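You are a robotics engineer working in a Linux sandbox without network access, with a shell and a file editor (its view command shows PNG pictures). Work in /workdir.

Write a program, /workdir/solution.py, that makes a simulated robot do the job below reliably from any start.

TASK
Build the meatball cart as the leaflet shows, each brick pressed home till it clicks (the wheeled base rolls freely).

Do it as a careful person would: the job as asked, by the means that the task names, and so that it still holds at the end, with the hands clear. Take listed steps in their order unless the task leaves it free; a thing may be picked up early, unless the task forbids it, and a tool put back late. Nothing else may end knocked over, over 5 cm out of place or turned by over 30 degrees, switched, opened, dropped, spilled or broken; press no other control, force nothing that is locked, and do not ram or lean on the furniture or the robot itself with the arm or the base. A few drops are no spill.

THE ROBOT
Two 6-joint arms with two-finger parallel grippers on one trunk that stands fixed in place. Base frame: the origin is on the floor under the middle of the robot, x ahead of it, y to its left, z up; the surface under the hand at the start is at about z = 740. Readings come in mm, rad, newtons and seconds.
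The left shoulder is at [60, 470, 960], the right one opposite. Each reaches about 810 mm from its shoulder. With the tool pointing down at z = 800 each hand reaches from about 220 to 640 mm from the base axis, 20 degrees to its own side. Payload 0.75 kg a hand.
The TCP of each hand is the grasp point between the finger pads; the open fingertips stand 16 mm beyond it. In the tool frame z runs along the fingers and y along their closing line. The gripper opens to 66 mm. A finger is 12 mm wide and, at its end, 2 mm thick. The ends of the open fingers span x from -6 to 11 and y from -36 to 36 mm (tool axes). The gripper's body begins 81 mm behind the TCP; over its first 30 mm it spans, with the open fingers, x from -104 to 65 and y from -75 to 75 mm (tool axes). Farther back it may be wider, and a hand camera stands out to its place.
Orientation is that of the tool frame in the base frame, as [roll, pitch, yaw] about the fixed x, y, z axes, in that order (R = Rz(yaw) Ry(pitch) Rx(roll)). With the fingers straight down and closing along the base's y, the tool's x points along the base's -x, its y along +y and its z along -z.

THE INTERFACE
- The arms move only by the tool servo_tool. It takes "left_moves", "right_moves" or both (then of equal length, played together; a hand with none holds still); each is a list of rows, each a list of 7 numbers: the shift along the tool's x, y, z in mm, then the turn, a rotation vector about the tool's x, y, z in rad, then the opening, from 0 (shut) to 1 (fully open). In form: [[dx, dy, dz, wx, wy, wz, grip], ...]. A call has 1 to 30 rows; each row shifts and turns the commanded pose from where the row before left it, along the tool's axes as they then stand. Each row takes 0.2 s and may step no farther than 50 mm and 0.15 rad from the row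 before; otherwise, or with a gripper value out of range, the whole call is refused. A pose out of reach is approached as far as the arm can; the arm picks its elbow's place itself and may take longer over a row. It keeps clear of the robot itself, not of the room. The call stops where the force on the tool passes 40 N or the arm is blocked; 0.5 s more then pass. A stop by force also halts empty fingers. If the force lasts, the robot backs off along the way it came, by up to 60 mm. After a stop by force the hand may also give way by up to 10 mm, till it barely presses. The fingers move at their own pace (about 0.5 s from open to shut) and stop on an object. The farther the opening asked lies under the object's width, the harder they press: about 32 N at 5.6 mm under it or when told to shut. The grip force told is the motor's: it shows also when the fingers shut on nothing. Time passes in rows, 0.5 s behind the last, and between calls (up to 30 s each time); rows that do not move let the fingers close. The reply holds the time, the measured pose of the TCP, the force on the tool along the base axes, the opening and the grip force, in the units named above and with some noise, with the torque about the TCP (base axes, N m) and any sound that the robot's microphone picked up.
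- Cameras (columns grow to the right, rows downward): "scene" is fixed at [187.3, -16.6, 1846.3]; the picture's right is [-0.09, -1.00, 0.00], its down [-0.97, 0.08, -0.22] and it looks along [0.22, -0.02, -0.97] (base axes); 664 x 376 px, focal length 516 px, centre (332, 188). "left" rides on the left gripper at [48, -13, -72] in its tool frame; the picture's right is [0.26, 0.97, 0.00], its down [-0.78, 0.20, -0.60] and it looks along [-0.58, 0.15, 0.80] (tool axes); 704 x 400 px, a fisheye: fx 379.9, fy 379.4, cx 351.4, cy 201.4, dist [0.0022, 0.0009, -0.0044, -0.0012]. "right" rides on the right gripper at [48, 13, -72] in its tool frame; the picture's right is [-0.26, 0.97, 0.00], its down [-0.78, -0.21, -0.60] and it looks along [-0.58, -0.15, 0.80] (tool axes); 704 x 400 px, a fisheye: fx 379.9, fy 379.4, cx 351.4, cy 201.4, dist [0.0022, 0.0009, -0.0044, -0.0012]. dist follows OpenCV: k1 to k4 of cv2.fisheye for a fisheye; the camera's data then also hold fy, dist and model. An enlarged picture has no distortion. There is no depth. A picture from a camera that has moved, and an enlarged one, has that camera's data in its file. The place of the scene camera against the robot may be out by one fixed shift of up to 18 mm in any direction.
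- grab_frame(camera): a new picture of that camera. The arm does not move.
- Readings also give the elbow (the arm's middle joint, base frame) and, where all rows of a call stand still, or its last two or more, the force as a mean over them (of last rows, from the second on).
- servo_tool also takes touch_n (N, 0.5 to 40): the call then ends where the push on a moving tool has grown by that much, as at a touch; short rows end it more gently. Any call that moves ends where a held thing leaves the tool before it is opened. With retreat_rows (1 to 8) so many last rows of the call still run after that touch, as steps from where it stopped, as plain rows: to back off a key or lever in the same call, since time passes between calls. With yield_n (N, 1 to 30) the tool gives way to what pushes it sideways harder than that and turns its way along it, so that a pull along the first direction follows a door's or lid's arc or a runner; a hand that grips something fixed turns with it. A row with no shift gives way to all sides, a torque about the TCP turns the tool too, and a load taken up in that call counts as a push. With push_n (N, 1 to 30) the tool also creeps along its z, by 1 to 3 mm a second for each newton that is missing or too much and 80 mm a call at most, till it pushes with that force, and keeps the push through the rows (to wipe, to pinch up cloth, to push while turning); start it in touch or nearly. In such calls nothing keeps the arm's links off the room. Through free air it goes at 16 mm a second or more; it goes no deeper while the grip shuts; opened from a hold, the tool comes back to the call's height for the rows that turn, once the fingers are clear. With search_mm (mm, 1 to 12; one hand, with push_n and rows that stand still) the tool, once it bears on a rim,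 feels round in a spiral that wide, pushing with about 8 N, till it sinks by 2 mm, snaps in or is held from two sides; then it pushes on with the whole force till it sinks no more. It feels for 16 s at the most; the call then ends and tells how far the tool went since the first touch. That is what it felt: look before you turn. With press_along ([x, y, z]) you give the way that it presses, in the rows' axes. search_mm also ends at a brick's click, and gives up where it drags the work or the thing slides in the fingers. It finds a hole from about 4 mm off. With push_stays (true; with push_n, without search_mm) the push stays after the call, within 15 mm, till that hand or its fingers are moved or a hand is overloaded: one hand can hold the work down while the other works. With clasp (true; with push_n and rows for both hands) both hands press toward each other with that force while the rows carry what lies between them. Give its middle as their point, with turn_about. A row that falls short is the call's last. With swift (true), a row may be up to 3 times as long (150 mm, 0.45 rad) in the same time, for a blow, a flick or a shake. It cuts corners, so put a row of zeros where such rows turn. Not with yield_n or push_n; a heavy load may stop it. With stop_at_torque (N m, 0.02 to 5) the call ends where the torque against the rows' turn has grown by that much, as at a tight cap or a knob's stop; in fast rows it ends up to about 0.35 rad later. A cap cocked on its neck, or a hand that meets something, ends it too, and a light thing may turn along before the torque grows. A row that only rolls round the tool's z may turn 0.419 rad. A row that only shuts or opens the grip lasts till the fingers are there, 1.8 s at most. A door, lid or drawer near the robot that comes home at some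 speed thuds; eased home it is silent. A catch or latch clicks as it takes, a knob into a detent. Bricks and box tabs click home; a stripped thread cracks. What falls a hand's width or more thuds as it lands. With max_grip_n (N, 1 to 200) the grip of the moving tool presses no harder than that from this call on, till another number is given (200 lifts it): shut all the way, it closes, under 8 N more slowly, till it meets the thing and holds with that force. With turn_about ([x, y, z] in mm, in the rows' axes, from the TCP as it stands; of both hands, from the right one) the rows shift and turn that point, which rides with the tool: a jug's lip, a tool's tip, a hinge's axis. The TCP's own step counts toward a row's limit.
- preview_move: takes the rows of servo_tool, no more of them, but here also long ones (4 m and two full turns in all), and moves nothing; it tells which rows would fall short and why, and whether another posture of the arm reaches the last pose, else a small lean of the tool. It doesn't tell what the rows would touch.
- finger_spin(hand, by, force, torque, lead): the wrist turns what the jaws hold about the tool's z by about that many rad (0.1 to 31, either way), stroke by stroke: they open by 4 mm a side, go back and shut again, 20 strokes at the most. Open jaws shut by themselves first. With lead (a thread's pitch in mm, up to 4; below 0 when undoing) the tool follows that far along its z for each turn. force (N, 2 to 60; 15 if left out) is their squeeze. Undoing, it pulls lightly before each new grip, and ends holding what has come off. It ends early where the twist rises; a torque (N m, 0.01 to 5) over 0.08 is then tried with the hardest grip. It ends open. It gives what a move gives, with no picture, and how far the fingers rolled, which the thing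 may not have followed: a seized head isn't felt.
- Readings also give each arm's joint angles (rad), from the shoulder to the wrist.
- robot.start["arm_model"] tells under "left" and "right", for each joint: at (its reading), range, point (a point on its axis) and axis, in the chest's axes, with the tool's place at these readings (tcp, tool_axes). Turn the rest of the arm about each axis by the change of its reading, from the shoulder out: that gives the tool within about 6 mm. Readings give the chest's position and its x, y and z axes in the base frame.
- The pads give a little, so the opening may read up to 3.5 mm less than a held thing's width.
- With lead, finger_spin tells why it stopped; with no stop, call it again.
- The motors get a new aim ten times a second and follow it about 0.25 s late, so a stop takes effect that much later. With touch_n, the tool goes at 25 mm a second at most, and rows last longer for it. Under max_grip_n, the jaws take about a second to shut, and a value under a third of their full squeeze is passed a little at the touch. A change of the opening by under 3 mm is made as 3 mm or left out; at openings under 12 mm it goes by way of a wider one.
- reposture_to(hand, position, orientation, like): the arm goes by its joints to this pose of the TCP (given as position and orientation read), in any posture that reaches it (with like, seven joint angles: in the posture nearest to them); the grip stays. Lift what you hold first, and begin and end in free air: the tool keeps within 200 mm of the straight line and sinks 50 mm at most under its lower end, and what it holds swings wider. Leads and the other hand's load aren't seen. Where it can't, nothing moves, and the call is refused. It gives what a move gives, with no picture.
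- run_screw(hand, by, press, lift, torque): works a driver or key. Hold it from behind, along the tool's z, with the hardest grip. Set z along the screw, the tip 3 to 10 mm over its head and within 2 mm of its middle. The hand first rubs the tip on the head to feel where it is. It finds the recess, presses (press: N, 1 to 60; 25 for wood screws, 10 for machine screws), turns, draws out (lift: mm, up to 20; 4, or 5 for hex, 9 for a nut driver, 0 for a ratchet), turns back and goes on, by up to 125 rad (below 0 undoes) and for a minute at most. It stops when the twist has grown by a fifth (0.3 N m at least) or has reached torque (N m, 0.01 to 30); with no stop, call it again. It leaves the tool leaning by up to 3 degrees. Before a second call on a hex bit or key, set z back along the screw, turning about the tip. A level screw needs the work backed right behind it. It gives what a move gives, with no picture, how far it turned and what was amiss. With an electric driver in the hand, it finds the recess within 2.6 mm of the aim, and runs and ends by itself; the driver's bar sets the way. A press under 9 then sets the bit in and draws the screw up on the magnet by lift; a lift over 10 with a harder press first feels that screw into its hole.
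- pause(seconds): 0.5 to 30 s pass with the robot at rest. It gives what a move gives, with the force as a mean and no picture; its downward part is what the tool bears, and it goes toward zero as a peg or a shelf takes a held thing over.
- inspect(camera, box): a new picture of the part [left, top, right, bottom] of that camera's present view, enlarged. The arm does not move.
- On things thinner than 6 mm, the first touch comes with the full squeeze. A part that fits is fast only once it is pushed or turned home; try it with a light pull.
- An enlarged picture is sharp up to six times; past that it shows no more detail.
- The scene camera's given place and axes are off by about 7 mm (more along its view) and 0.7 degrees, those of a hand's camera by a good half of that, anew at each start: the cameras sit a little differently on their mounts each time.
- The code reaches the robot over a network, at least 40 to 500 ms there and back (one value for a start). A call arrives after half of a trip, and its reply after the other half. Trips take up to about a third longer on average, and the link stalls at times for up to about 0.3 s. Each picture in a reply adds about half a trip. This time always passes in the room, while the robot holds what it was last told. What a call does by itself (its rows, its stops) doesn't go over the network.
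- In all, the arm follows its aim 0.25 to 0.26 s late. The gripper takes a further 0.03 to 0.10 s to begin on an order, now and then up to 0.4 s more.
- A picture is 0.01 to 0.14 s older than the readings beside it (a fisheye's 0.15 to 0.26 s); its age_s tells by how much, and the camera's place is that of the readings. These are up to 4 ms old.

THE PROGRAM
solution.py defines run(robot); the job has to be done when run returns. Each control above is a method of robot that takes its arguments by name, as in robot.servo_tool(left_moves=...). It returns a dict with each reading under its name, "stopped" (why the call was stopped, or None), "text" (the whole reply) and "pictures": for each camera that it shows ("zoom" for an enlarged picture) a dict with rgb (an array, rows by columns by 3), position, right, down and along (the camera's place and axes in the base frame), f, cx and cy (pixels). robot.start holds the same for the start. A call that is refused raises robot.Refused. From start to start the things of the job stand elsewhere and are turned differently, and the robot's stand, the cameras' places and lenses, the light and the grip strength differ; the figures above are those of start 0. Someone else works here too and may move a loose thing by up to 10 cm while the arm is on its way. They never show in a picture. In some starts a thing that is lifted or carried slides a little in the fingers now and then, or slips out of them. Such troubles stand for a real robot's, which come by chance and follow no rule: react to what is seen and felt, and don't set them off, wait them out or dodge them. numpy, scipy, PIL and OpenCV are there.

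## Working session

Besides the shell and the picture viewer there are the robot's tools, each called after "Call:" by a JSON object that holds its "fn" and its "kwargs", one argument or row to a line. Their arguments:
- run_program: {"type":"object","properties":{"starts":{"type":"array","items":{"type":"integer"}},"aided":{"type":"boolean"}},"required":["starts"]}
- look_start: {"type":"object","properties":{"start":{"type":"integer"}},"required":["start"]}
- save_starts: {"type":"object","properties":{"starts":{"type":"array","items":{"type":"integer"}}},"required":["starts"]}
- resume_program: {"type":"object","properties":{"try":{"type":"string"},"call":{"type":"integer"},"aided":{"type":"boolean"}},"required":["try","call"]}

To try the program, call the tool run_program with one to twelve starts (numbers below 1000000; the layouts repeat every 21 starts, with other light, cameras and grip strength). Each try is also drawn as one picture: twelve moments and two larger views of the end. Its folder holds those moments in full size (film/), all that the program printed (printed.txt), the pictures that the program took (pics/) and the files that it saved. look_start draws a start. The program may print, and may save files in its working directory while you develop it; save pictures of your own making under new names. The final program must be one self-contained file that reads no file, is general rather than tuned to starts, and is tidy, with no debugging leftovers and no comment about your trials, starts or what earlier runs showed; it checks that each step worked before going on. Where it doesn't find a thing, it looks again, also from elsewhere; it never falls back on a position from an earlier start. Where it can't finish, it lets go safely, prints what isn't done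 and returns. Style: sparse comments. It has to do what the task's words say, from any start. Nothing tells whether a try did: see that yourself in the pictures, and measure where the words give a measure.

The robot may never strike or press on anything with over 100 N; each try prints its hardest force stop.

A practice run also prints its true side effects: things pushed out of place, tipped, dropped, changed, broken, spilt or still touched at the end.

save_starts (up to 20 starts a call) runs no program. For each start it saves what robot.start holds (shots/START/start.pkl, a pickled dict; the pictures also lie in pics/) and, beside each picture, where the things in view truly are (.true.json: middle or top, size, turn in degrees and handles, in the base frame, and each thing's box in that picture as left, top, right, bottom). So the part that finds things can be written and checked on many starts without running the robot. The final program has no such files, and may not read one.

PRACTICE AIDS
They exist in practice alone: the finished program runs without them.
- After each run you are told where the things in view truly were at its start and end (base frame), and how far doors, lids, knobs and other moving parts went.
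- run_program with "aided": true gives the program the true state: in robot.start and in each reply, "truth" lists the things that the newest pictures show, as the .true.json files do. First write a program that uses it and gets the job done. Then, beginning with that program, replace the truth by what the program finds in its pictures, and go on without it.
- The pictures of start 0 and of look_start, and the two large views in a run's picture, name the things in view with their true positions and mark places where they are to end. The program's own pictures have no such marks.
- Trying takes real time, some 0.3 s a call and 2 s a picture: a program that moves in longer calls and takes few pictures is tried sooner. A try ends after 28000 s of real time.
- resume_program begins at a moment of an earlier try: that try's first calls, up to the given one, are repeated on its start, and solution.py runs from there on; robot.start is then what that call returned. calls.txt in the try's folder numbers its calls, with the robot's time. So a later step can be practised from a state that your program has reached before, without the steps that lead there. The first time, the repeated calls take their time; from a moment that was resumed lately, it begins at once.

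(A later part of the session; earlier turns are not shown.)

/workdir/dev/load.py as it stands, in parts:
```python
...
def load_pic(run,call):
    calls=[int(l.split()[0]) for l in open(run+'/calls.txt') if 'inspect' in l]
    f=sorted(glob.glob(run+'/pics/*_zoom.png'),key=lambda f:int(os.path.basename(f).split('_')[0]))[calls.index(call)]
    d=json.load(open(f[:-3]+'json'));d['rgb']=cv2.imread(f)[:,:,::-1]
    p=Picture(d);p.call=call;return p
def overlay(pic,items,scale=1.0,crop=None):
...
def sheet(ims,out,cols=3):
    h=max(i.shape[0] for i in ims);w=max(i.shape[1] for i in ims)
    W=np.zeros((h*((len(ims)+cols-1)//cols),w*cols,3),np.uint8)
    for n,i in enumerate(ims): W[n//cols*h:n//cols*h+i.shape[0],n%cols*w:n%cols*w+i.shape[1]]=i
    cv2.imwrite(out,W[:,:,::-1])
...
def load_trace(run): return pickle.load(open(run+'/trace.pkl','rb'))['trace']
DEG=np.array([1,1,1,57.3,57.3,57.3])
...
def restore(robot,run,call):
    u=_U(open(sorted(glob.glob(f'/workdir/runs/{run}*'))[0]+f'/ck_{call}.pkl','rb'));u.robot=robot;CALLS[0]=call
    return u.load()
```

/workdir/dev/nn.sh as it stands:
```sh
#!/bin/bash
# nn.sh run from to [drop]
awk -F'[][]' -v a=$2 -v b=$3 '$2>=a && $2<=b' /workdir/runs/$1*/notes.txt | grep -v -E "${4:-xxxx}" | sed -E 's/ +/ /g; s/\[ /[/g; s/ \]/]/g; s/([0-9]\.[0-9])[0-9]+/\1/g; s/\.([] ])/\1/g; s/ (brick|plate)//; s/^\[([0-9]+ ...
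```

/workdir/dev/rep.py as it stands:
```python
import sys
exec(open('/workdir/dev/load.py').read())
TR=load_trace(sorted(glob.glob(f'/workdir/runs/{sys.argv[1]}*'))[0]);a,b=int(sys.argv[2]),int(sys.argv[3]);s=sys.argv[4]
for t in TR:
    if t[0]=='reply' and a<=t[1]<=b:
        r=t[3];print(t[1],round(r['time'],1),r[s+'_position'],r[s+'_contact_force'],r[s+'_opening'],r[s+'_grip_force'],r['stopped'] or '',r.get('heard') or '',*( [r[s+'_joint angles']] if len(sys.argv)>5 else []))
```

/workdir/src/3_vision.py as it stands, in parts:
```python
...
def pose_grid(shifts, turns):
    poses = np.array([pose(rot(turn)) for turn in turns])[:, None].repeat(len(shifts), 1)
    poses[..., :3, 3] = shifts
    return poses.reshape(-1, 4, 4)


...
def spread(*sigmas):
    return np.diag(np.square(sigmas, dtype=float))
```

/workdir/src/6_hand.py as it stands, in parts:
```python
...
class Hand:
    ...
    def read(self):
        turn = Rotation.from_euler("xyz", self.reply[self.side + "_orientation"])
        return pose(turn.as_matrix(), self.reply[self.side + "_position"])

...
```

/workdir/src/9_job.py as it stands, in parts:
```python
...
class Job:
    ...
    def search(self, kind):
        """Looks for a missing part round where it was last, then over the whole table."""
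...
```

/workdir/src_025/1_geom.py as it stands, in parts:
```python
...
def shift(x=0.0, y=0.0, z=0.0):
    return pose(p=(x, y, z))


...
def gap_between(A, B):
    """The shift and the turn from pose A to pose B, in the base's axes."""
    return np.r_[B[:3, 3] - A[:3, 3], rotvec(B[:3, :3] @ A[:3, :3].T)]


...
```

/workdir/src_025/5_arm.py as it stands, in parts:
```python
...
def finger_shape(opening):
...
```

View /tmp/s.png

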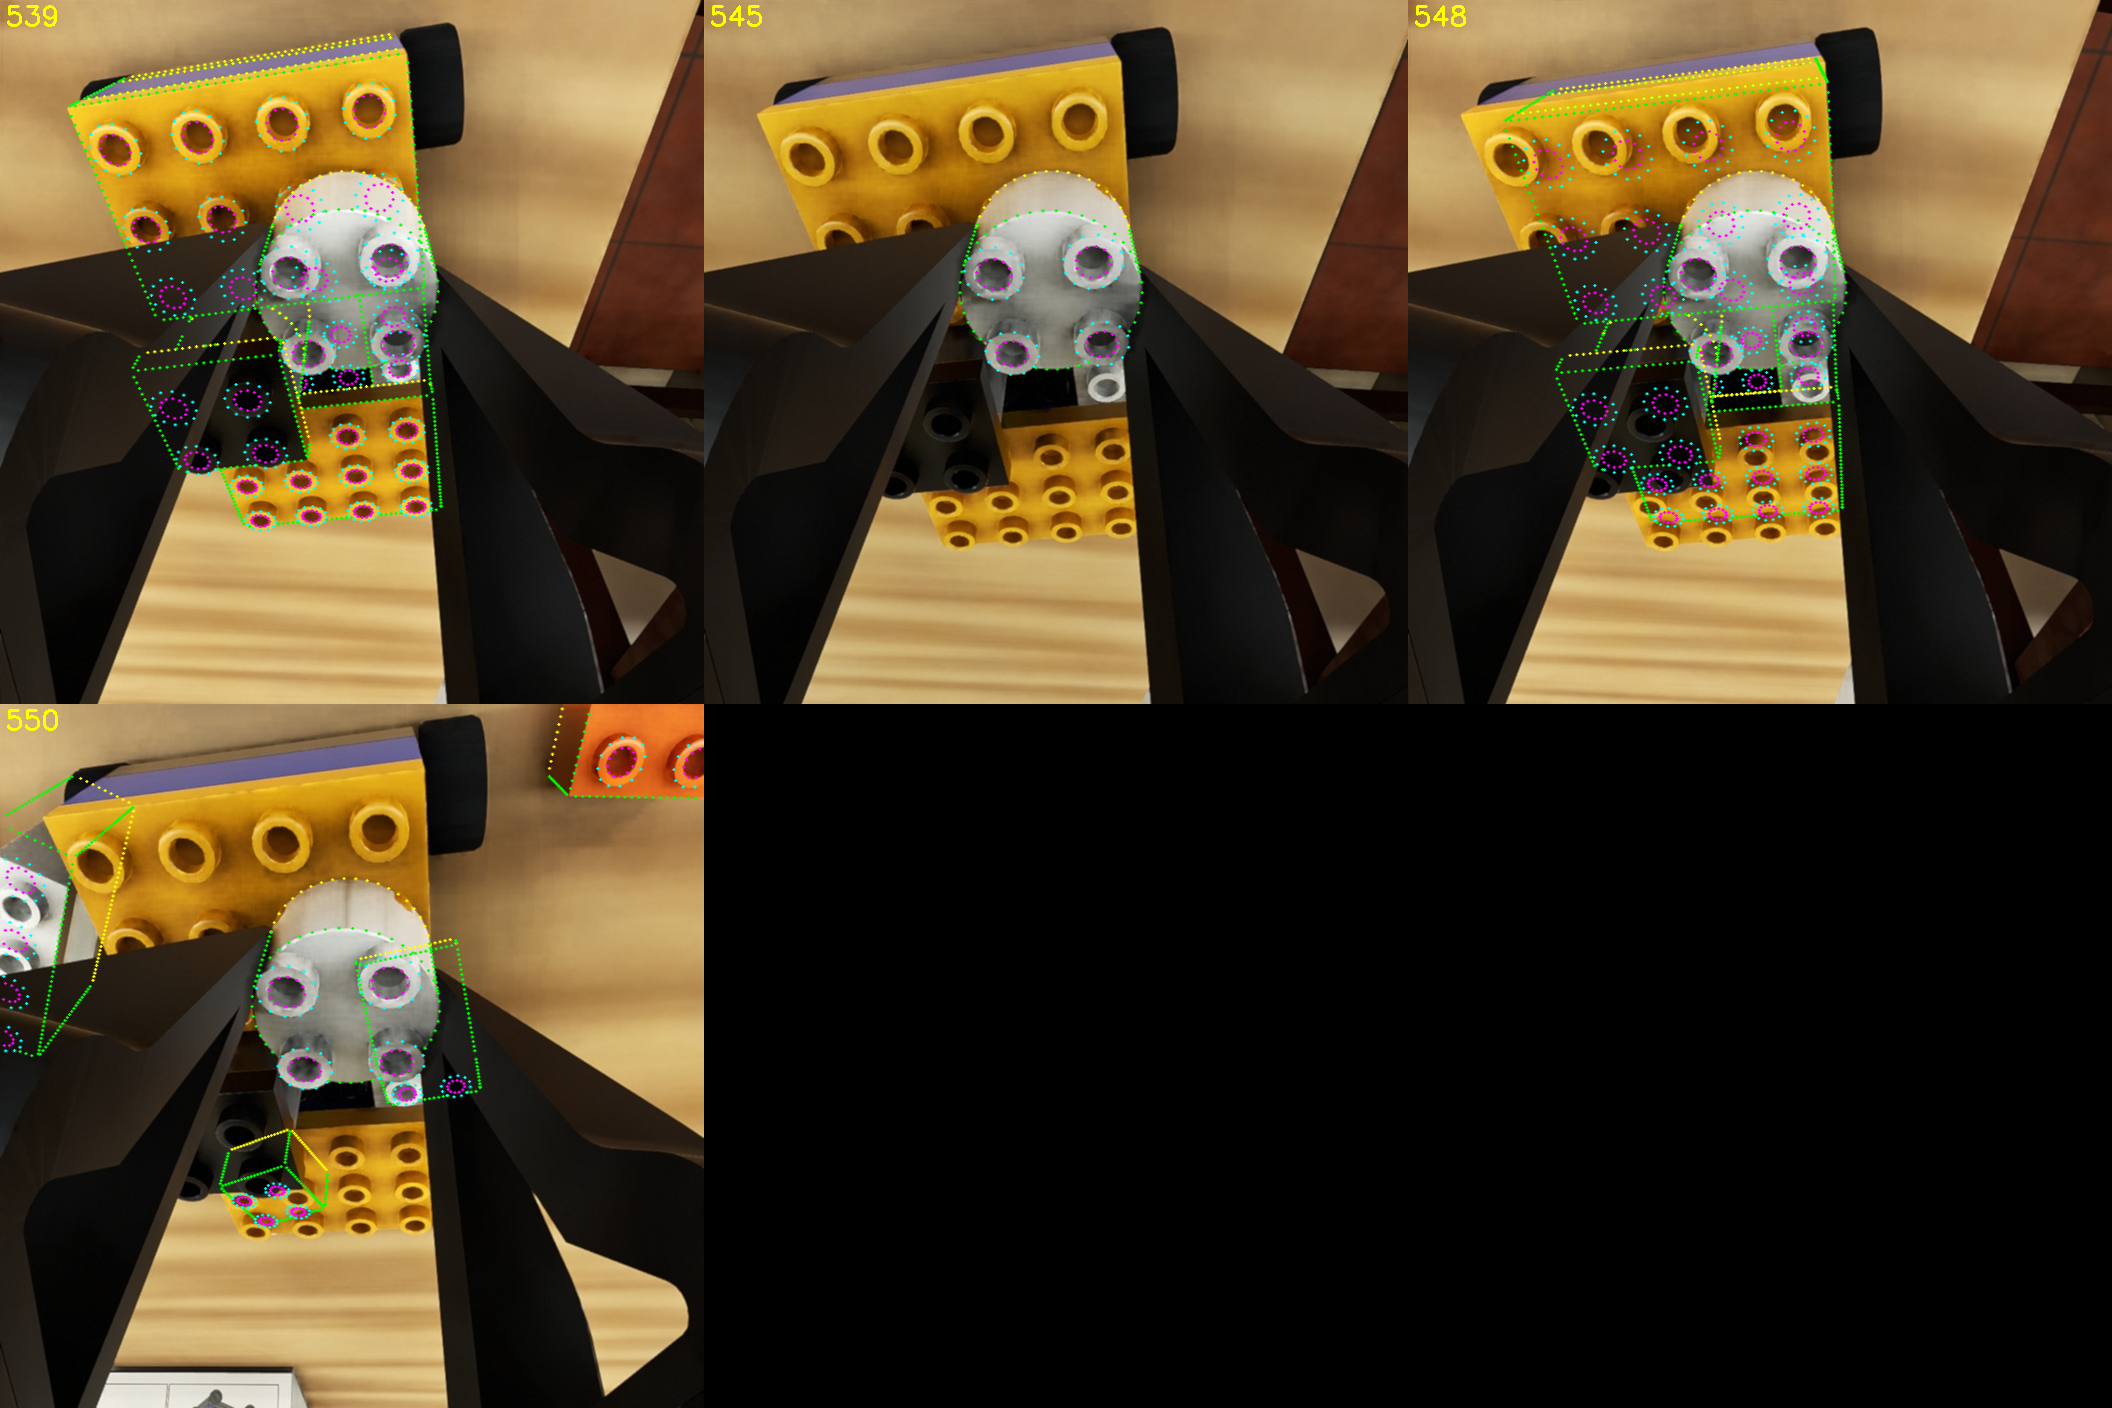

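```bash
cd /workdir && dev/nn.sh 027_start7 395 470 "found|  at " ; python3 dev/rep.py 027_start7 400 425 left | cut -c1-140
```

```text
397 look grey round (0.8, 86)
400 shut 30.2 26.7
402 held 0.7 65 [-0.3 0.0 -0.1 -0.1 -0.2 0.2] | slid 0.7 
402 look 
402 mount grey round gate 6.4 [0 0 0] roll -0.3
404 held 0.7 69 [-0.2 0.0 -0.1 -0.1 -0.0 0.1] | slid 0.7 
404 look cart (0.8, 263)
406 held 0.7 72 [-0.2 0.0 -0.1 -0.1 0.1 0.0] | slid 0.7 
406 look cart (0.8, 254)
410 land [0.6 0.7 4.1] 12.1 -> [2.3 0.7 4.2] 18.8 
411 held 0.5 53 [-1.3 0.3 0.0 0.0 1.3 1.2] | slid 0.7 [0.0 0.1 -0.2 -0 5.5 0.6]
411 SLID [0.0 0.1 -0.2 -0 5.5 0.6]
411 seen [-0.2 0.5 3.7 -0.4 4.1 -0.3] 0.7 204
414 held 0.7 70 [0 0.0 -0.0 -0.0 0.1 0.0] | slid 0.7 
414 seen [2.5 3.0 6.7 -0.0 -0.2 -0.0] 0.2 61
414 look cart (0.7, 241)
414 TROUBLE the grey round has turned in the fingers
414 put grey round [500 470] 0.0
416 held 0.7 69 [0.0 -0 -0.0 -0.1 0.2 -0.0] | slid 0.7 
416 look 
417 down [1.3 0.5 0.5 0.0 -0.1 -0.0] [-1.7 -0.4 10.8]
421 look grey round (0.8, 91)
421 pick grey round left [498 469] cost 0 tilt -0.0 off 0 z 6.2 open 45.6 
423 look grey round (0.8, 86)
426 shut 30.2 26.7
428 held 0.7 70 [0.3 0.1 0.2 0.0 0.1 0.0] | slid 0.7 
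428 look 
428 mount grey round gate 6.4 [0 0 0] roll -0.3
430 held 0.7 70 [0.2 0.1 0.1 -0.0 -0.0 0.0] | slid 0.8 [0.1 0.1 0.3 -0.0 -0.1 0.0]
430 look cart (0.8, 261)
432 held 0.7 65 [0.3 0.1 0.1 0.0 0.0 0.0] | slid 0.7 [0.2 0.1 0.3 -0.0 -0.0 0.0]
432 look cart (0.7, 223)
436 land [2.4 -0.7 6.1] 14.1 -> [3.4 -0.4 5.1] 17.6 
437 held 0.6 65 [-0.1 0.2 0.1 -0.4 1.4 0.1] | slid 0.7 [0.7 0.0 0.2 -0.0 4.4 0.4]
437 seen [0.4 -0.4 5.0 -0.0 0.1 0.1] 0.7 234
440 held 0.5 54 [-0.4 0.2 0.2 -0.2 1.1 0.8] | slid 0.7 [0.7 0.0 0.1 -0.1 5.0 0.4]
440 SLID [0.7 0.0 0.1 -0.1 5.0 0.4]
440 seen [3.6 -4.7 6.1 -0.4 -0.1 -0.0] 0.2 80
440 look cart (0.7, 238)
447 land [2.6 0.5 6.2] 12.9 -> [1.8 0.4 0.9] 19.9 
448 held 0.5 54 [-1.1 0.3 0.1 0.0 1.6 1.0] | slid 0.7 [-0.0 0.2 0.3 -0.0 5.2 0.7]
448 SLID [-0.0 0.2 0.3 -0.0 5.2 0.7]
448 seen [0.7 0.5 2.4 0.7 1.1 -0.2] 0.4 118
451 held 0.7 74 [0.1 -0.0 -0.2 0.0 -0.2 0.0] | slid 0.7 
451 seen [0.6 0.4 2.3 0.5 0.8 -0.3] 0.4 123
451 weak 0.2 1.0 74
451 look cart not seen
451 TROUBLE the cart is not where it was
451 put grey round [500 470] 0.0
452 heard click
453 held 0.6 68 [-0.9 0.1 -0.0 -0.1 1 0.7] | slid 0.7 [0.2 -0.1 -0.8 -0.4 3.3 -0.1]
453 look 
454 down [-22.8 3.8 -27.9 0.2 4.9 -0.3] [0.4 -1.8 37.1]
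458 weak 0.1 0.6 18
458 look grey round not seen
460 weak 0.0 0.4 14
460 gone: cart [418 254] 460
460 look cart not seen
462 weak 0.0 0.4 7
462 gone: grey round [523 466] 462
462 gone: red sloped [433 427] 462
462 look grey round not seen
464 look 
466 look 
468 look 
470 FALLEN 0.7 82 [466 396 790] 0.0
470 look 
470 pick grey round left [466 396] cost 1 tilt -0.0 off 0 z 6.2 open 45.6 ASTRAY
400 651.1 [263.7, 14.3, 760.2] [-2.9, 7.7, 5.0] 30.2 26.7  
401 652.6 [262.7, 14.3, 779.8] [0.3, -1.5, -8.1] 30.2 26.6  
403 657.7 [419.2, 266.7, 836.2] [0.0, 0.0, 3.3] 30.2 26.7  
405 659.5 [420.6, 266.1, 823.0] [3.4, -1.5, 4.2] 30.2 26.9  
407 662.0 [421.2, 266.4, 821.3] [3.0, -2.2, 3.7] 30.2 27.0  
408 664.1 [422.0, 265.4, 822.3] [2.5, -0.9, 3.5] 30.2 26.6  
409 665.5 [422.2, 266.1, 816.6] [-3.1, 2.3, 12.1] 30.0 27.6  
410 666.4 [423.8, 265.9, 816.8] [5.1, -1.6, 18.8] 30.0 26.5  
412 667.4 [423.1, 265.9, 817.0] [0.5, 1.2, -3.0] 30.0 26.9  
413 668.9 [423.1, 265.4, 827.9] [11.5, -6.5, -4.7] 30.0 27.2  
415 673.4 [504.3, 466.8, 785.5] [3.1, -0.9, 5.2] 30.0 26.9  
417 675.4 [503.3, 466.7, 761.2] [-1.7, -0.4, 10.8] 30.0 27.2  
418 676.2 [503.3, 466.6, 761.3] [-2.6, 0.4, 0.3] 30.0 27.5  
419 677.4 [503.5, 465.7, 761.4] [3.0, -0.6, -0.3] 39.0 0.1  
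420 680.2 [503.0, 466.1, 811.6] [-1.1, -0.1, -7.9] 39.0 0.0  
422 683.8 [504.3, 467.1, 808.4] [-12.9, 0.1, 1.6] 46.0 0.0  
424 686.4 [502.1, 466.7, 760.8] [2.3, 0.7, 2.8] 46.0 0.0  
425 688.5 [504.3, 465.6, 760.7] [1.3, -0.4, 4.0] 46.0 0.1  
```

```bash
cd /workdir && cat > dev/t32.py <<'E'
import sys
exec(open('/workdir/dev/load.py').read())
class R: pass
ims=[]
for run,ck,calls in (('027_start6',535,(545,548,550)),('027_start7',428,(437,448,451))):
    r=R();J,x=restore(r,run,ck);hand,cart,place=x['hand'],x['cart'],x['place']
    run=sorted(glob.glob(f'/workdir/runs/{run}*'))[0];TR=load_trace(run)
    for c in calls:
        pic=load_pic(run,c);pic.opening=30
        held=[t for t in TR if t[0]=='held' and t[2]==c][0][4]
        grid=np.arange(-4.5,4.6,1.5)
        T=held@inv(shift(z=2)@place)
        poses=T@pose_grid(list(itertools.product(grid,grid,(-3,-1.5,0,1.5,3))),[EZ*0])
        bl=[(finger_shape(30),hand.fingers),(hand.load.shape,held)]
        for tl in (0.015,0.06):
            fit=search(pic,cart.kind.shape,T,poses,bl,spread(3,3,2,tl,tl,0.03),3)
            print(c,tl,gap_between(place,inv(fit.T)@held)*DEG,round(fit.support,2),round(fit.count))
        ims.append(overlay(pic,[(cart.kind.shape,fit.T,bl)]))
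sheet(ims,'/tmp/s.png')
E
python3 dev/t32.py
```

```text
545 0.015 [-0.35  0.02 -0.09 -0.2  -0.4   0.31] 0.8 415
545 0.06 [-0.35  0.02 -0.08 -0.21 -0.41  0.31] 0.8 416
548 0.015 [-0.33  0.01 -0.13 -0.09 -0.27  0.19] 0.82 431
548 0.06 [-0.33  0.01 -0.12 -0.1  -0.27  0.19] 0.82 431
550 0.015 [-0.12  0.18 -0.2   0.41  0.31 -0.28] 0.85 436
550 0.06 [-0.12  0.18 -0.21  0.42  0.32 -0.29] 0.85 436
437 0.015 [ 0.49 -0.44  5.04 -0.02  0.18  0.1 ] 0.79 234
437 0.06 [ 0.48 -0.44  5.09  0.01  0.21  0.11] 0.79 234
448 0.015 [ 0.53  0.44  0.62 -0.31  4.57 -0.45] 0.79 227
448 0.06 [ 0.44  0.44  0.76 -0.2   4.75 -0.41] 0.8 229
451 0.015 [ 0.34  0.4   1.34  0.03  3.1  -0.34] 0.55 157
451 0.06 [ 0.21  0.34  0.88 -0.13  4.48 -0.37] 0.79 228
```

View /tmp/s.png

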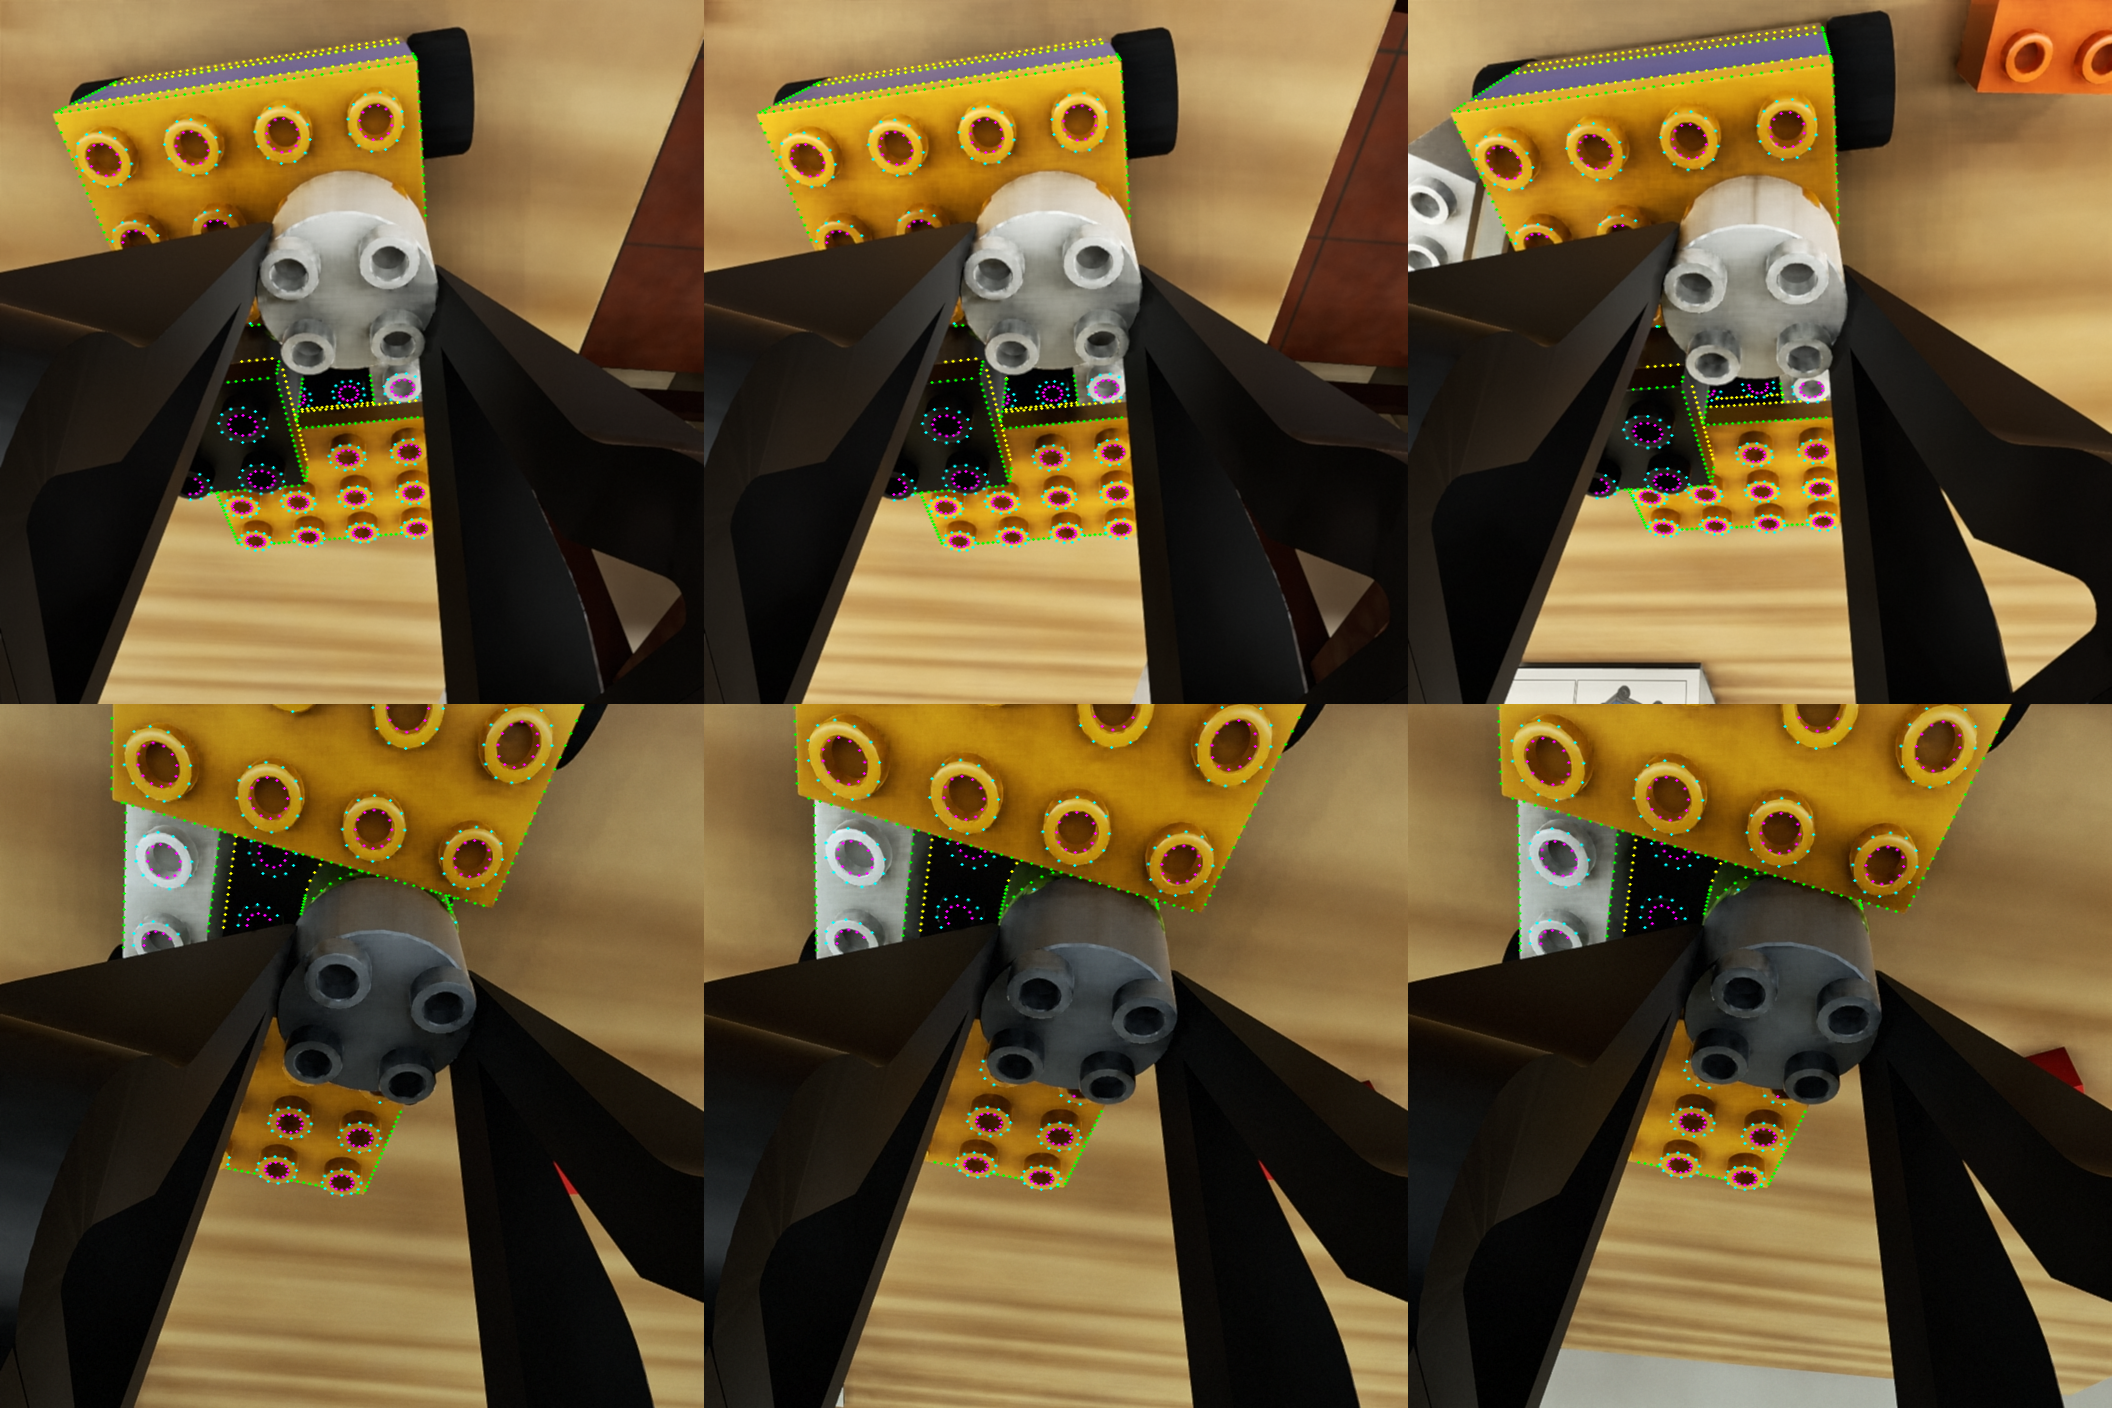

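```bash
cd /workdir && cat > dev/t33.py <<'E'
import sys,glob,re,collections
S=collections.defaultdict(list)
for pre in sys.argv[1:]:
  for f in sorted(glob.glob(f'/workdir/runs/{pre}*/notes.txt')):
    cur=None
    if '027_start10' in f: continue
    for l in open(f):
        m=re.match(r'\[(\d+)\] mount (.*?) gate',l)
        if m: cur=[0,0,0,0,''];S[m.group(2)].append(cur)
        if cur is None: continue
        if '  land' in l: cur[0]+=1
        if '  thread' in l: cur[1]+=1
        if '  thumb' in l: cur[2]+=1
        if 'SLID' in l: cur[3]+=1
        if 'TROUBLE' in l: cur[4]='!';cur=None
        if 'DONE' in l: cur=None
for k,v in S.items(): print(k[:14].ljust(14),' '.join(f'{a}'+(f't{b}' if b else '')+'T'*min(c,3)+'s'*min(d,3)+e for a,b,c,d,e in v))
E
python3 dev/t33.py 025 026 027
```

```text
blue 2x4 brick 1 1 2 1 1 1 1 1TTT 2 2 2 1 1 1 1 1 1 1 8 1 2
white 1x4 bric 1t2 3t1sss! 1t1 0! 0! 0! 0! 0! 0! 0! 0! 0! 0! 1t1 1t1 1t1 1t1 1t1 1t1
green round br 1 1 2 1 1s! 1 1 1 1
yellow 3x4 pla 2T 1 1T 1T 3Ts 1 2T 1T 1T 2T 9T 1T 1T 1T 1T 5T
grey round bri 1 1 3ss 2ss 1 1 1 1s! 2ss!
black 2x2 plat 1 1 2 1 1s 2 1
white round br 1 1 1 1 1 1 1!
orange 2x2 bri 1t1 1t1 1t1 1t1 1t1 1t1
red 1x1 round  3t1 4t1 1t1 1t1 16t1s! 1t1 4t1
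brown 1x1 roun 0! 3t4s 1t1 1t1TTss 2t1 1t1 3t1
window frame   1t1 1t1 1t1 1t1 1t1 1t1 1t1 1t1 1t1 1t1 1t1s 1t1
red 2x8 plate  1T 0! 2 1 2 1
white 2x2 bric 1 1 1 3 1
red sloped bri 1t1 1t1s 1t1 1t1 1t1 1t1 1t1 1t1s 1t1s 1t1
yellow round b 1 1 1 1 1
```

```bash
cd /workdir && for r in runs/025_start* runs/027_start[1469]; do awk '/mount grey/{p=1} /DONE/{p=0} p' $r/notes.txt | grep -E "mount|land|seen|hard|SLID" | sed -E 's/ +/ /g; s/\[ /[/g; s/([0-9]\.[0-9])[0-9]+/\1/g' | cut -c1-100 | head -8; done
```

```text
[300] mount grey round brick gate 6.4 [0. 0. 0.] roll 0.3
[309] land 1 [-1.3 -0.0 2.8 ] 8.5 -> [0.6 0.1 -0.4] 19.8 CLICK
[283] mount grey round brick gate 6.4 [0. 0. 0.] roll -0.3
[295] land 4 [1.2 0.2 3.1] 7.7 -> [-0.2 0.1 -0.2] 18.3 CLICK
[343] mount grey round brick gate 6.4 [0. 0. 0.] roll 0.3
[354] land 4 [2.2 0.8 5.7] 10.5 -> [3.2 0.9 4.8] 18.3 
[355] SLID [-0.5 0.1 -0. -0.3 4.3 -1.1]
[355] seen [-0.8 0.7 4.5 0.5 3.5 1.0] 0.7 219
[358] seen [3.2 3.1 4.1 -0.1 0.3 0.0] 0.2 82
[365] land 4 [2.4 0.7 6.0] 11.4 -> [2.8 0.9 4.5] 18.3 
[366] SLID [0.3 0.0 -0.0 -0.1 4.6 -0.4]
[366] seen [-1.3 0.8 4.5 0.3 3.5 0.6] 0.7 207
[273] mount grey round brick gate 6.4 [0. 0. 0.] roll 0.4
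[284] land 3 [0.5 -0.1 5.7] 11.7 -> [2.8 0.1 4.4] 19.4 
[285] SLID [0.4 0.1 -0.2 -0.1 4.8 -0.5]
[285] seen [-2. -0.4 4.9 0.1 4.1 0.6] 0.7 219
[288] seen [2.1 3.3 6.5 0.0 -0.0 0.0] 0.2 81
[296] land 3 [3.3 0.3 5.4] 10.6 -> [-0.3 0.5 0.2] 18.3 
[297] SLID [-0.5 0.0 0.1 -0.2 -4.8 -0.5]
[297] seen [0.2 0.1 1.0 0.2 -4.3 0.0] 0.8 240
[339] mount grey round brick gate 6.4 [0. 0. 0.] roll 0.4
[348] land [0.9 0.2 3.0] 8.9 -> [0.0 0.3 -0.3] 19.7 CLICK
[425] mount grey round brick gate 6.4 [0. 0. 0.] roll 0.4
[434] land [0.9 0.1 2.7] 8.0 -> [-0.3 0.2 -0.3] 18.7 CLICK
[463] mount grey round brick gate 6.4 [0. 0. 0.] roll -0.3
[471] land [-1.4 -0.1 3.1] 7.4 -> [0.5 -0.3 -0.2] 19.6 CLICK
```

```bash
cd /workdir && cat > dev/t34.py <<'E'
import sys,glob,re,collections
import numpy as np
num=lambda s:[float(x) for x in re.findall(r'-?\d+\.?\d*',s)]
for pre in sys.argv[2:]:
  for f in sorted(glob.glob(f'/workdir/runs/{pre}*/notes.txt')):
    cur=None;out=[]
    if '027_start10' in f: continue
    for l in open(f):
        m=re.match(r'\[(\d+)\] mount (.*?) gate.*roll (.*)',l)
        if m: cur=[f.split('/')[-2],m.group(1),m.group(2)[:10],m.group(3)[:4],[]];out.append(cur);last=None
        if cur is None: continue
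        if '  land' in l: v=num(l[l.index('[',3):]);last=[v,None];cur[4].append(last)
        if '  seen' in l and last and last[1] is None: last[1]=num(l[l.index('[',3):])
        if 'DONE' in l or 'TROUBLE' in l: cur=None
    for c in out:
        if len(c[4])>=int(sys.argv[1]):
            print(*c[:4]);print('   ',' | '.join((f'{s[0]:.1f},{s[1]:.1f},{s[2]:.1f},y{s[5]:.0f}' if s else 'click')+f' ({v[0]:.1f},{v[1]:.1f})' for v,s in c[4][:9]))
E
python3 dev/t34.py 3 025 026 027
```

```text
025_start0 399 red 1x1 ro -1.1
    0.6,-0.1,2.8,y-0 (-0.2,-0.1) | -1.6,0.1,2.9,y0 (0.4,-0.0) | click (0.1,-0.1)
025_start0 459 brown 1x1  -2.7
    0.4,-0.6,3.1,y0 (-5.1,-0.3) | -0.1,-1.0,3.1,y0 (-3.9,-0.7) | 0.1,-0.1,2.8,y0 (-4.6,0.4)
025_start1 146 white 1x4  0.42
    -4.4,-0.5,7.1,y-0 (-6.9,-1.1) | -0.8,0.1,5.4,y-1 (-4.8,-1.1) | 1.1,-0.4,2.8,y0 (-2.2,-0.6)
025_start3 383 red 1x1 ro 1.14
    -0.6,0.1,3.7,y-0 (2.6,0.5) | 0.9,0.3,3.8,y0 (2.7,0.7) | 0.6,0.2,3.8,y0 (1.6,0.3) | click (-0.0,-0.1)
025_start5 225 yellow 3x4 1.94
    -0.7,-0.9,3.3,y-0 (1.5,-0.6) | -2.6,-0.2,4.3,y-0 (-0.1,-0.4) | 0.0,-0.0,2.7,y0 (1.1,-0.1)
025_start5 343 grey round 0.38
    -0.8,0.7,4.6,y1 (2.3,0.8) | -1.4,0.8,4.6,y1 (2.4,0.7) | click (0.3,1.2)
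025_start8 554 white 2x2  0.43
    -0.8,-0.2,4.4,y-0 (0.0,0.3) | -0.3,-1.1,4.4,y-0 (0.1,-0.9) | click (1.4,-0.1)
027_start1 447 red 1x1 ro 1.91
    -0.6,-0.6,5.6,y-1 (6.3,-0.3) | -0.0,-0.1,5.6,y-0 (5.3,0.3) | -1.0,0.1,5.5,y-0 (4.1,0.3) | -0.4,-0.9,5.5,y-0 (4.5,-0.7) | -0.2,-0.3,5.6,y-0 (5.1,-0.2) | -0.7,-1.2,5.5,y-0 (5.3,-0.9) | -0.9,-0.5,5.5,y-0 (4.6,-0.6) | -0.7,-0.0,5.4,y-0 (4.8,0.2) | -0.8,-0.5,5.5,y-0 (3.5,-0.4)
027_start4 226 yellow 3x4 -1.1
    -0.5,-1.2,3.9,y-0 (2.1,-0.9) | 1.2,0.3,3.8,y0 (2.4,0.7) | 0.8,-0.2,4.0,y0 (2.2,0.4) | 1.4,-0.3,4.1,y-0 (2.1,0.2) | 1.6,-0.2,4.2,y0 (2.0,0.4) | 1.3,0.3,4.1,y-0 (2.2,0.6) | 1.2,-0.4,4.1,y-0 (2.5,-0.1) | 0.8,0.4,4.0,y-0 (2.0,0.8) | -0.1,0.1,2.4,y-0 (2.1,-0.2)
027_start4 562 red 1x1 ro 1.92
    0.4,-0.0,5.0,y-0 (5.6,-0.3) | 5.1,0.2,5.0,y-0 (4.4,-0.3) | 5.1,0.8,4.9,y0 (3.7,0.7) | click (2.6,-0.1)
027_start4 615 brown 1x1  0.42
    -0.1,-0.4,3.5,y-0 (0.4,-0.1) | -0.2,-0.4,3.5,y0 (-0.6,-0.1) | click (-0.9,0.7)
027_start6 146 blue 2x4 b 1.0
    0.3,1.1,4.3,y-0 (-1.6,0.3) | -0.3,0.8,4.4,y0 (-2.2,-0.3) | -0.4,1.3,4.8,y0 (-1.9,0.6) | 0.1,1.1,4.2,y0 (-2.4,0.0) | 0.2,1.6,4.8,y-0 (-1.8,0.9) | -0.0,1.1,4.3,y0 (-2.1,0.0) | -0.9,0.5,4.4,y0 (-3.0,-0.3) | click (-2.1,0.1)
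027_start7 304 yellow 3x4 1.22
    -1.1,0.6,4.0,y-0 (0.2,0.3) | -0.7,1.1,3.9,y0 (0.3,0.9) | -0.9,-1.1,4.1,y-1 (0.6,-0.7) | -1.3,1.4,3.8,y0 (0.3,0.9) | -0.0,-0.1,2.7,y-0 (0.6,-0.7)
```

```bash
cd /workdir && dev/nn.sh 027_start1/ 440 480 "found|  at |held" 2>/dev/null; awk -F'[][]' '$2>=440 && $2<=475' runs/027_start1/notes.txt | grep -v -E "found|held" | sed -E 's/ +/ /g; s/\[ /[/g; s/([0-9]\.[0-9])[0-9]+/\1/g' | cut -c1-110; python3 - <<'E'
import re
s=open('/workdir/dev/show.py').read()
s=s.replace("run=sorted(glob.glob(f'/workdir/runs/{run}*'))[0]","run=sorted(glob.glob(f'/workdir/runs/{run}*'))[0]")
E
grep inspect runs/027_start1/calls.txt | awk '$1>447 && $1<480 {printf $1" "}'
```

```text
[441] weak 0.0 0.4 1
[441] gone: red 1x1 round brick [272. 377.] 441
[441] look red 1x1 round brick not seen
[441] TROUBLE the red 1x1 round brick was not where it had been
[441] pick red 1x1 round brick left [364. 364.] cost 4 tilt -0.0 off 2 z 9.7 open 29.6 
[443] look red 1x1 round brick (0.8, 46)
[444] at [-1.2 0.0 -0.2] [2. -0. 5.]
[445] shut 14.5 23.8
[447] look 
[447] mount red 1x1 round brick gate 19.2 [0. -1. 0.] roll 1.9
[449] look cart (0.7, 384)
[451] look cart (0.7, 333)
[455] look cart (0.7, 312)
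[455] thread [-2.9 -1.7 14.5 0.0 -0.1 -0.1] [-7. -2. 2.]
[458] land [6.3 -0.3 5.3 ] 10.0 -> [6.3 -0.3 5.3 ] 10.0 
[459] seen [-0.5 -0.6 5.6 0.3 -0.8 -0.5] 0.7 289
[462] seen [-3.4 -0.5 10.8 -0.0 -0.3 0.3] 0.5 229
[462] look cart (0.7, 315)
[466] land [5.3 0.2 5.3] 11.6 -> [5.3 0.2 5.3] 11.6 
[467] seen [-0.0 -0.0 5.5 0.5 -0.8 -0.2] 0.7 298
[470] seen [-2. -3.2 7.9 -0.3 -0.5 0.6 ] 0.3 145
[470] look cart (0.7, 302)
[475] land [4.1 0.3 5.2] 9.1 -> [5.9 0.2 5.3] 10.1 
449 451 455 459 462 467 470 476 479 
```

```bash
cd /workdir && sed -i "s#run=sorted(glob.glob(f'/workdir/runs/{run}\*'))\[0\]#run=sorted(glob.glob(f'/workdir/runs/{run}*'))[0]#" dev/show.py && python3 dev/show.py 027_start1 451,459,467 g; python3 dev/rep.py 027_start1 451 468 left | cut -c1-120
```

```text
452 759.4 [403.8, 560.0, 847.3] [-8.3, -1.4, 2.4] 14.5 23.9  
453 761.8 [404.5, 559.0, 846.9] [-8.1, -1.9, 2.1] 14.5 24.1  
454 763.1 [406.7, 559.3, 839.2] [-7.1, -1.9, 2.1] 14.5 24.3  
456 766.0 [408.4, 559.5, 832.3] [-8.5, -1.1, 2.5] 14.5 23.9  
457 768.4 [409.4, 559.9, 831.4] [-7.4, -2.0, 2.2] 14.5 23.7  
458 769.5 [415.7, 558.9, 829.9] [-6.1, -2.2, 10.0] 14.5 23.8  
460 770.6 [416.0, 558.7, 830.0] [3.2, 1.3, -0.9] 14.5 23.8  
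461 772.0 [413.1, 560.0, 836.4] [-0.1, 0.0, -8.9] 14.5 24.0  
463 774.9 [415.8, 560.7, 840.8] [-8.5, -0.9, 2.0] 14.5 23.5  
464 777.2 [416.6, 559.9, 834.1] [-5.6, -1.4, 3.9] 14.5 24.4  
465 779.6 [416.1, 559.4, 832.5] [-7.4, -0.4, 2.8] 14.5 23.8  
466 780.8 [421.5, 558.7, 830.0] [-6.5, -2.0, 11.6] 14.5 24.5  
468 781.9 [421.8, 558.5, 830.1] [6.3, 1.3, -0.6] 14.5 24.2  
```

View /tmp/s.png

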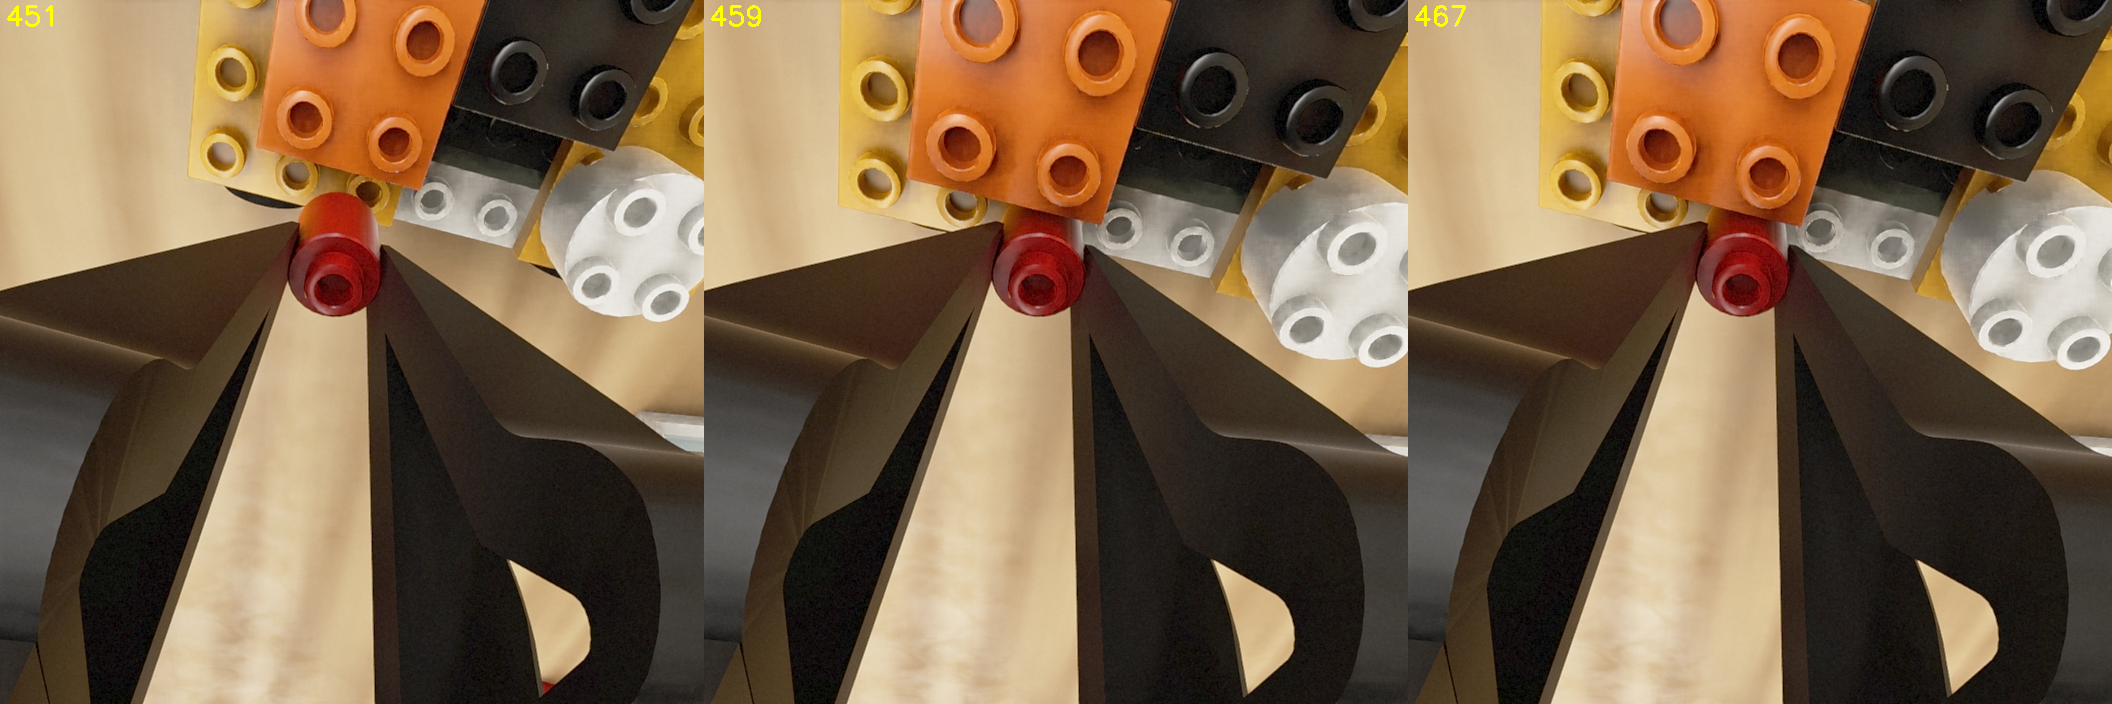

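```bash
cd /workdir && cat > dev/t35.py <<'E'
import sys,glob,re,collections
num=lambda s:[float(x) for x in re.findall(r'-?\d+\.?\d*',s)]
for pre in sys.argv[1:]:
  for f in sorted(glob.glob(f'/workdir/runs/{pre}*/notes.txt')):
    if '027_start10' in f: continue
    L=open(f).read().split('\n')
    for i,l in enumerate(L):
        if re.search('mount (red 1x1|brown)',l):
            at=[x for x in L[:i] if '  at ' in x][-1];pk=[x for x in L[:i] if '] pick' in x][-1]
            j=next((k for k in range(i,len(L)) if 'DONE' in L[k] or 'TROUBLE' in L[k]),len(L))
            H=[num(x[x.index('[',3):])[:3] for x in L[i:j] if '  held' in x]
            home=[num(x[x.index('[',3):])[2] for x in L[i:j] if '  home' in x]
            land=[num(x[x.index('[',3):])[2] for x in L[i:j] if '  land' in x]
            print(f.split('/')[-2][2:],l.split()[2],re.search('tilt.*open',pk).group(0)[:-5],'at',[round(v,1) for v in num(at[at.index('[',3):])[:3]],'held',[round(v,1) for v in H[1]] if len(H)>1 else '','land z',[round(v,1) for v in land[:4]],'home',home)
E
python3 dev/t35.py 025 026 027
```

```text
5_start0 red tilt -0.0 off 2 z 9.7 at [0.1, -0.2, 0.1] held [-0.5, -0.3, -0.2] land z [3.1, 2.8, 2.0] home []
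5_start0 brown tilt -0.0 off 2 z 9.7 at [-0.2, -0.3, 1.5] held [-0.1, 0.0, 0.0] land z [] home []
5_start0 brown tilt -0.0 off 2 z 9.7 at [0.1, 1.6, 1.0] held [-0.3, -0.1, -0.0] land z [2.7, 2.8, 2.8] home []
5_start3 red tilt -0.0 off 2 z 9.7 at [0.5, 0.4, 0.3] held [0.3, 0.1, -0.0] land z [3.6, 3.9, 3.8, 2.9] home []
5_start3 brown tilt -0.0 off 2 z 9.7 at [1.6, -0.3, 0.6] held [-0.0, 0.1, -0.1] land z [1.8] home []
5_start5 red tilt -0.0 off 2 z 9.7 at [1.0, -0.3, 0.3] held [-1.1, 0.1, -0.2] land z [2.2] home []
5_start5 brown tilt -0.0 off 2 z 9.7 at [1.3, -1.5, -0.6] held [0.1, 0.1, -0.0] land z [2.2] home []
5_start8 red tilt -0.0 off 2 z 9.7 at [-0.2, -0.5, 0.8] held [-0.4, 0.1, -0.0] land z [2.5] home []
5_start8 brown tilt -0.0 off 2 z 9.7 at [0.2, 0.8, -0.2] held [-0.3, 0.1, 0.0] land z [3.6, 3.0] home []
7_start1 red tilt -0.0 off 2 z 9.7 at [-1.2, 0.0, -0.3] held [0.7, -0.3, 0.2] land z [5.3, 5.4, 5.3, 5.3] home []
7_start1 red tilt -0.0 off 2 z 9.7 at [-0.2, -2.2, 0.6] held [-0.2, 0.0, 0.0] land z [3.0] home [-0.55]
7_start1 brown tilt -0.0 off 2 z 9.7 at [1.2, -1.8, 0.2] held [-0.4, 0.1, -0.1] land z [2.7] home [-0.75]
7_start4 red tilt -0.0 off 2 z 9.7 at [1.1, -0.4, 2.0] held [0.1, -0.3, 0.1] land z [4.9, 5.0, 5.0, 3.3] home [0.64]
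7_start4 brown tilt -0.0 off 2 z 9.7 at [0.8, -0.0, -0.3] held [-0.4, 0.1, -0.1] land z [3.5, 3.2, 2.3] home [-1.01]
```

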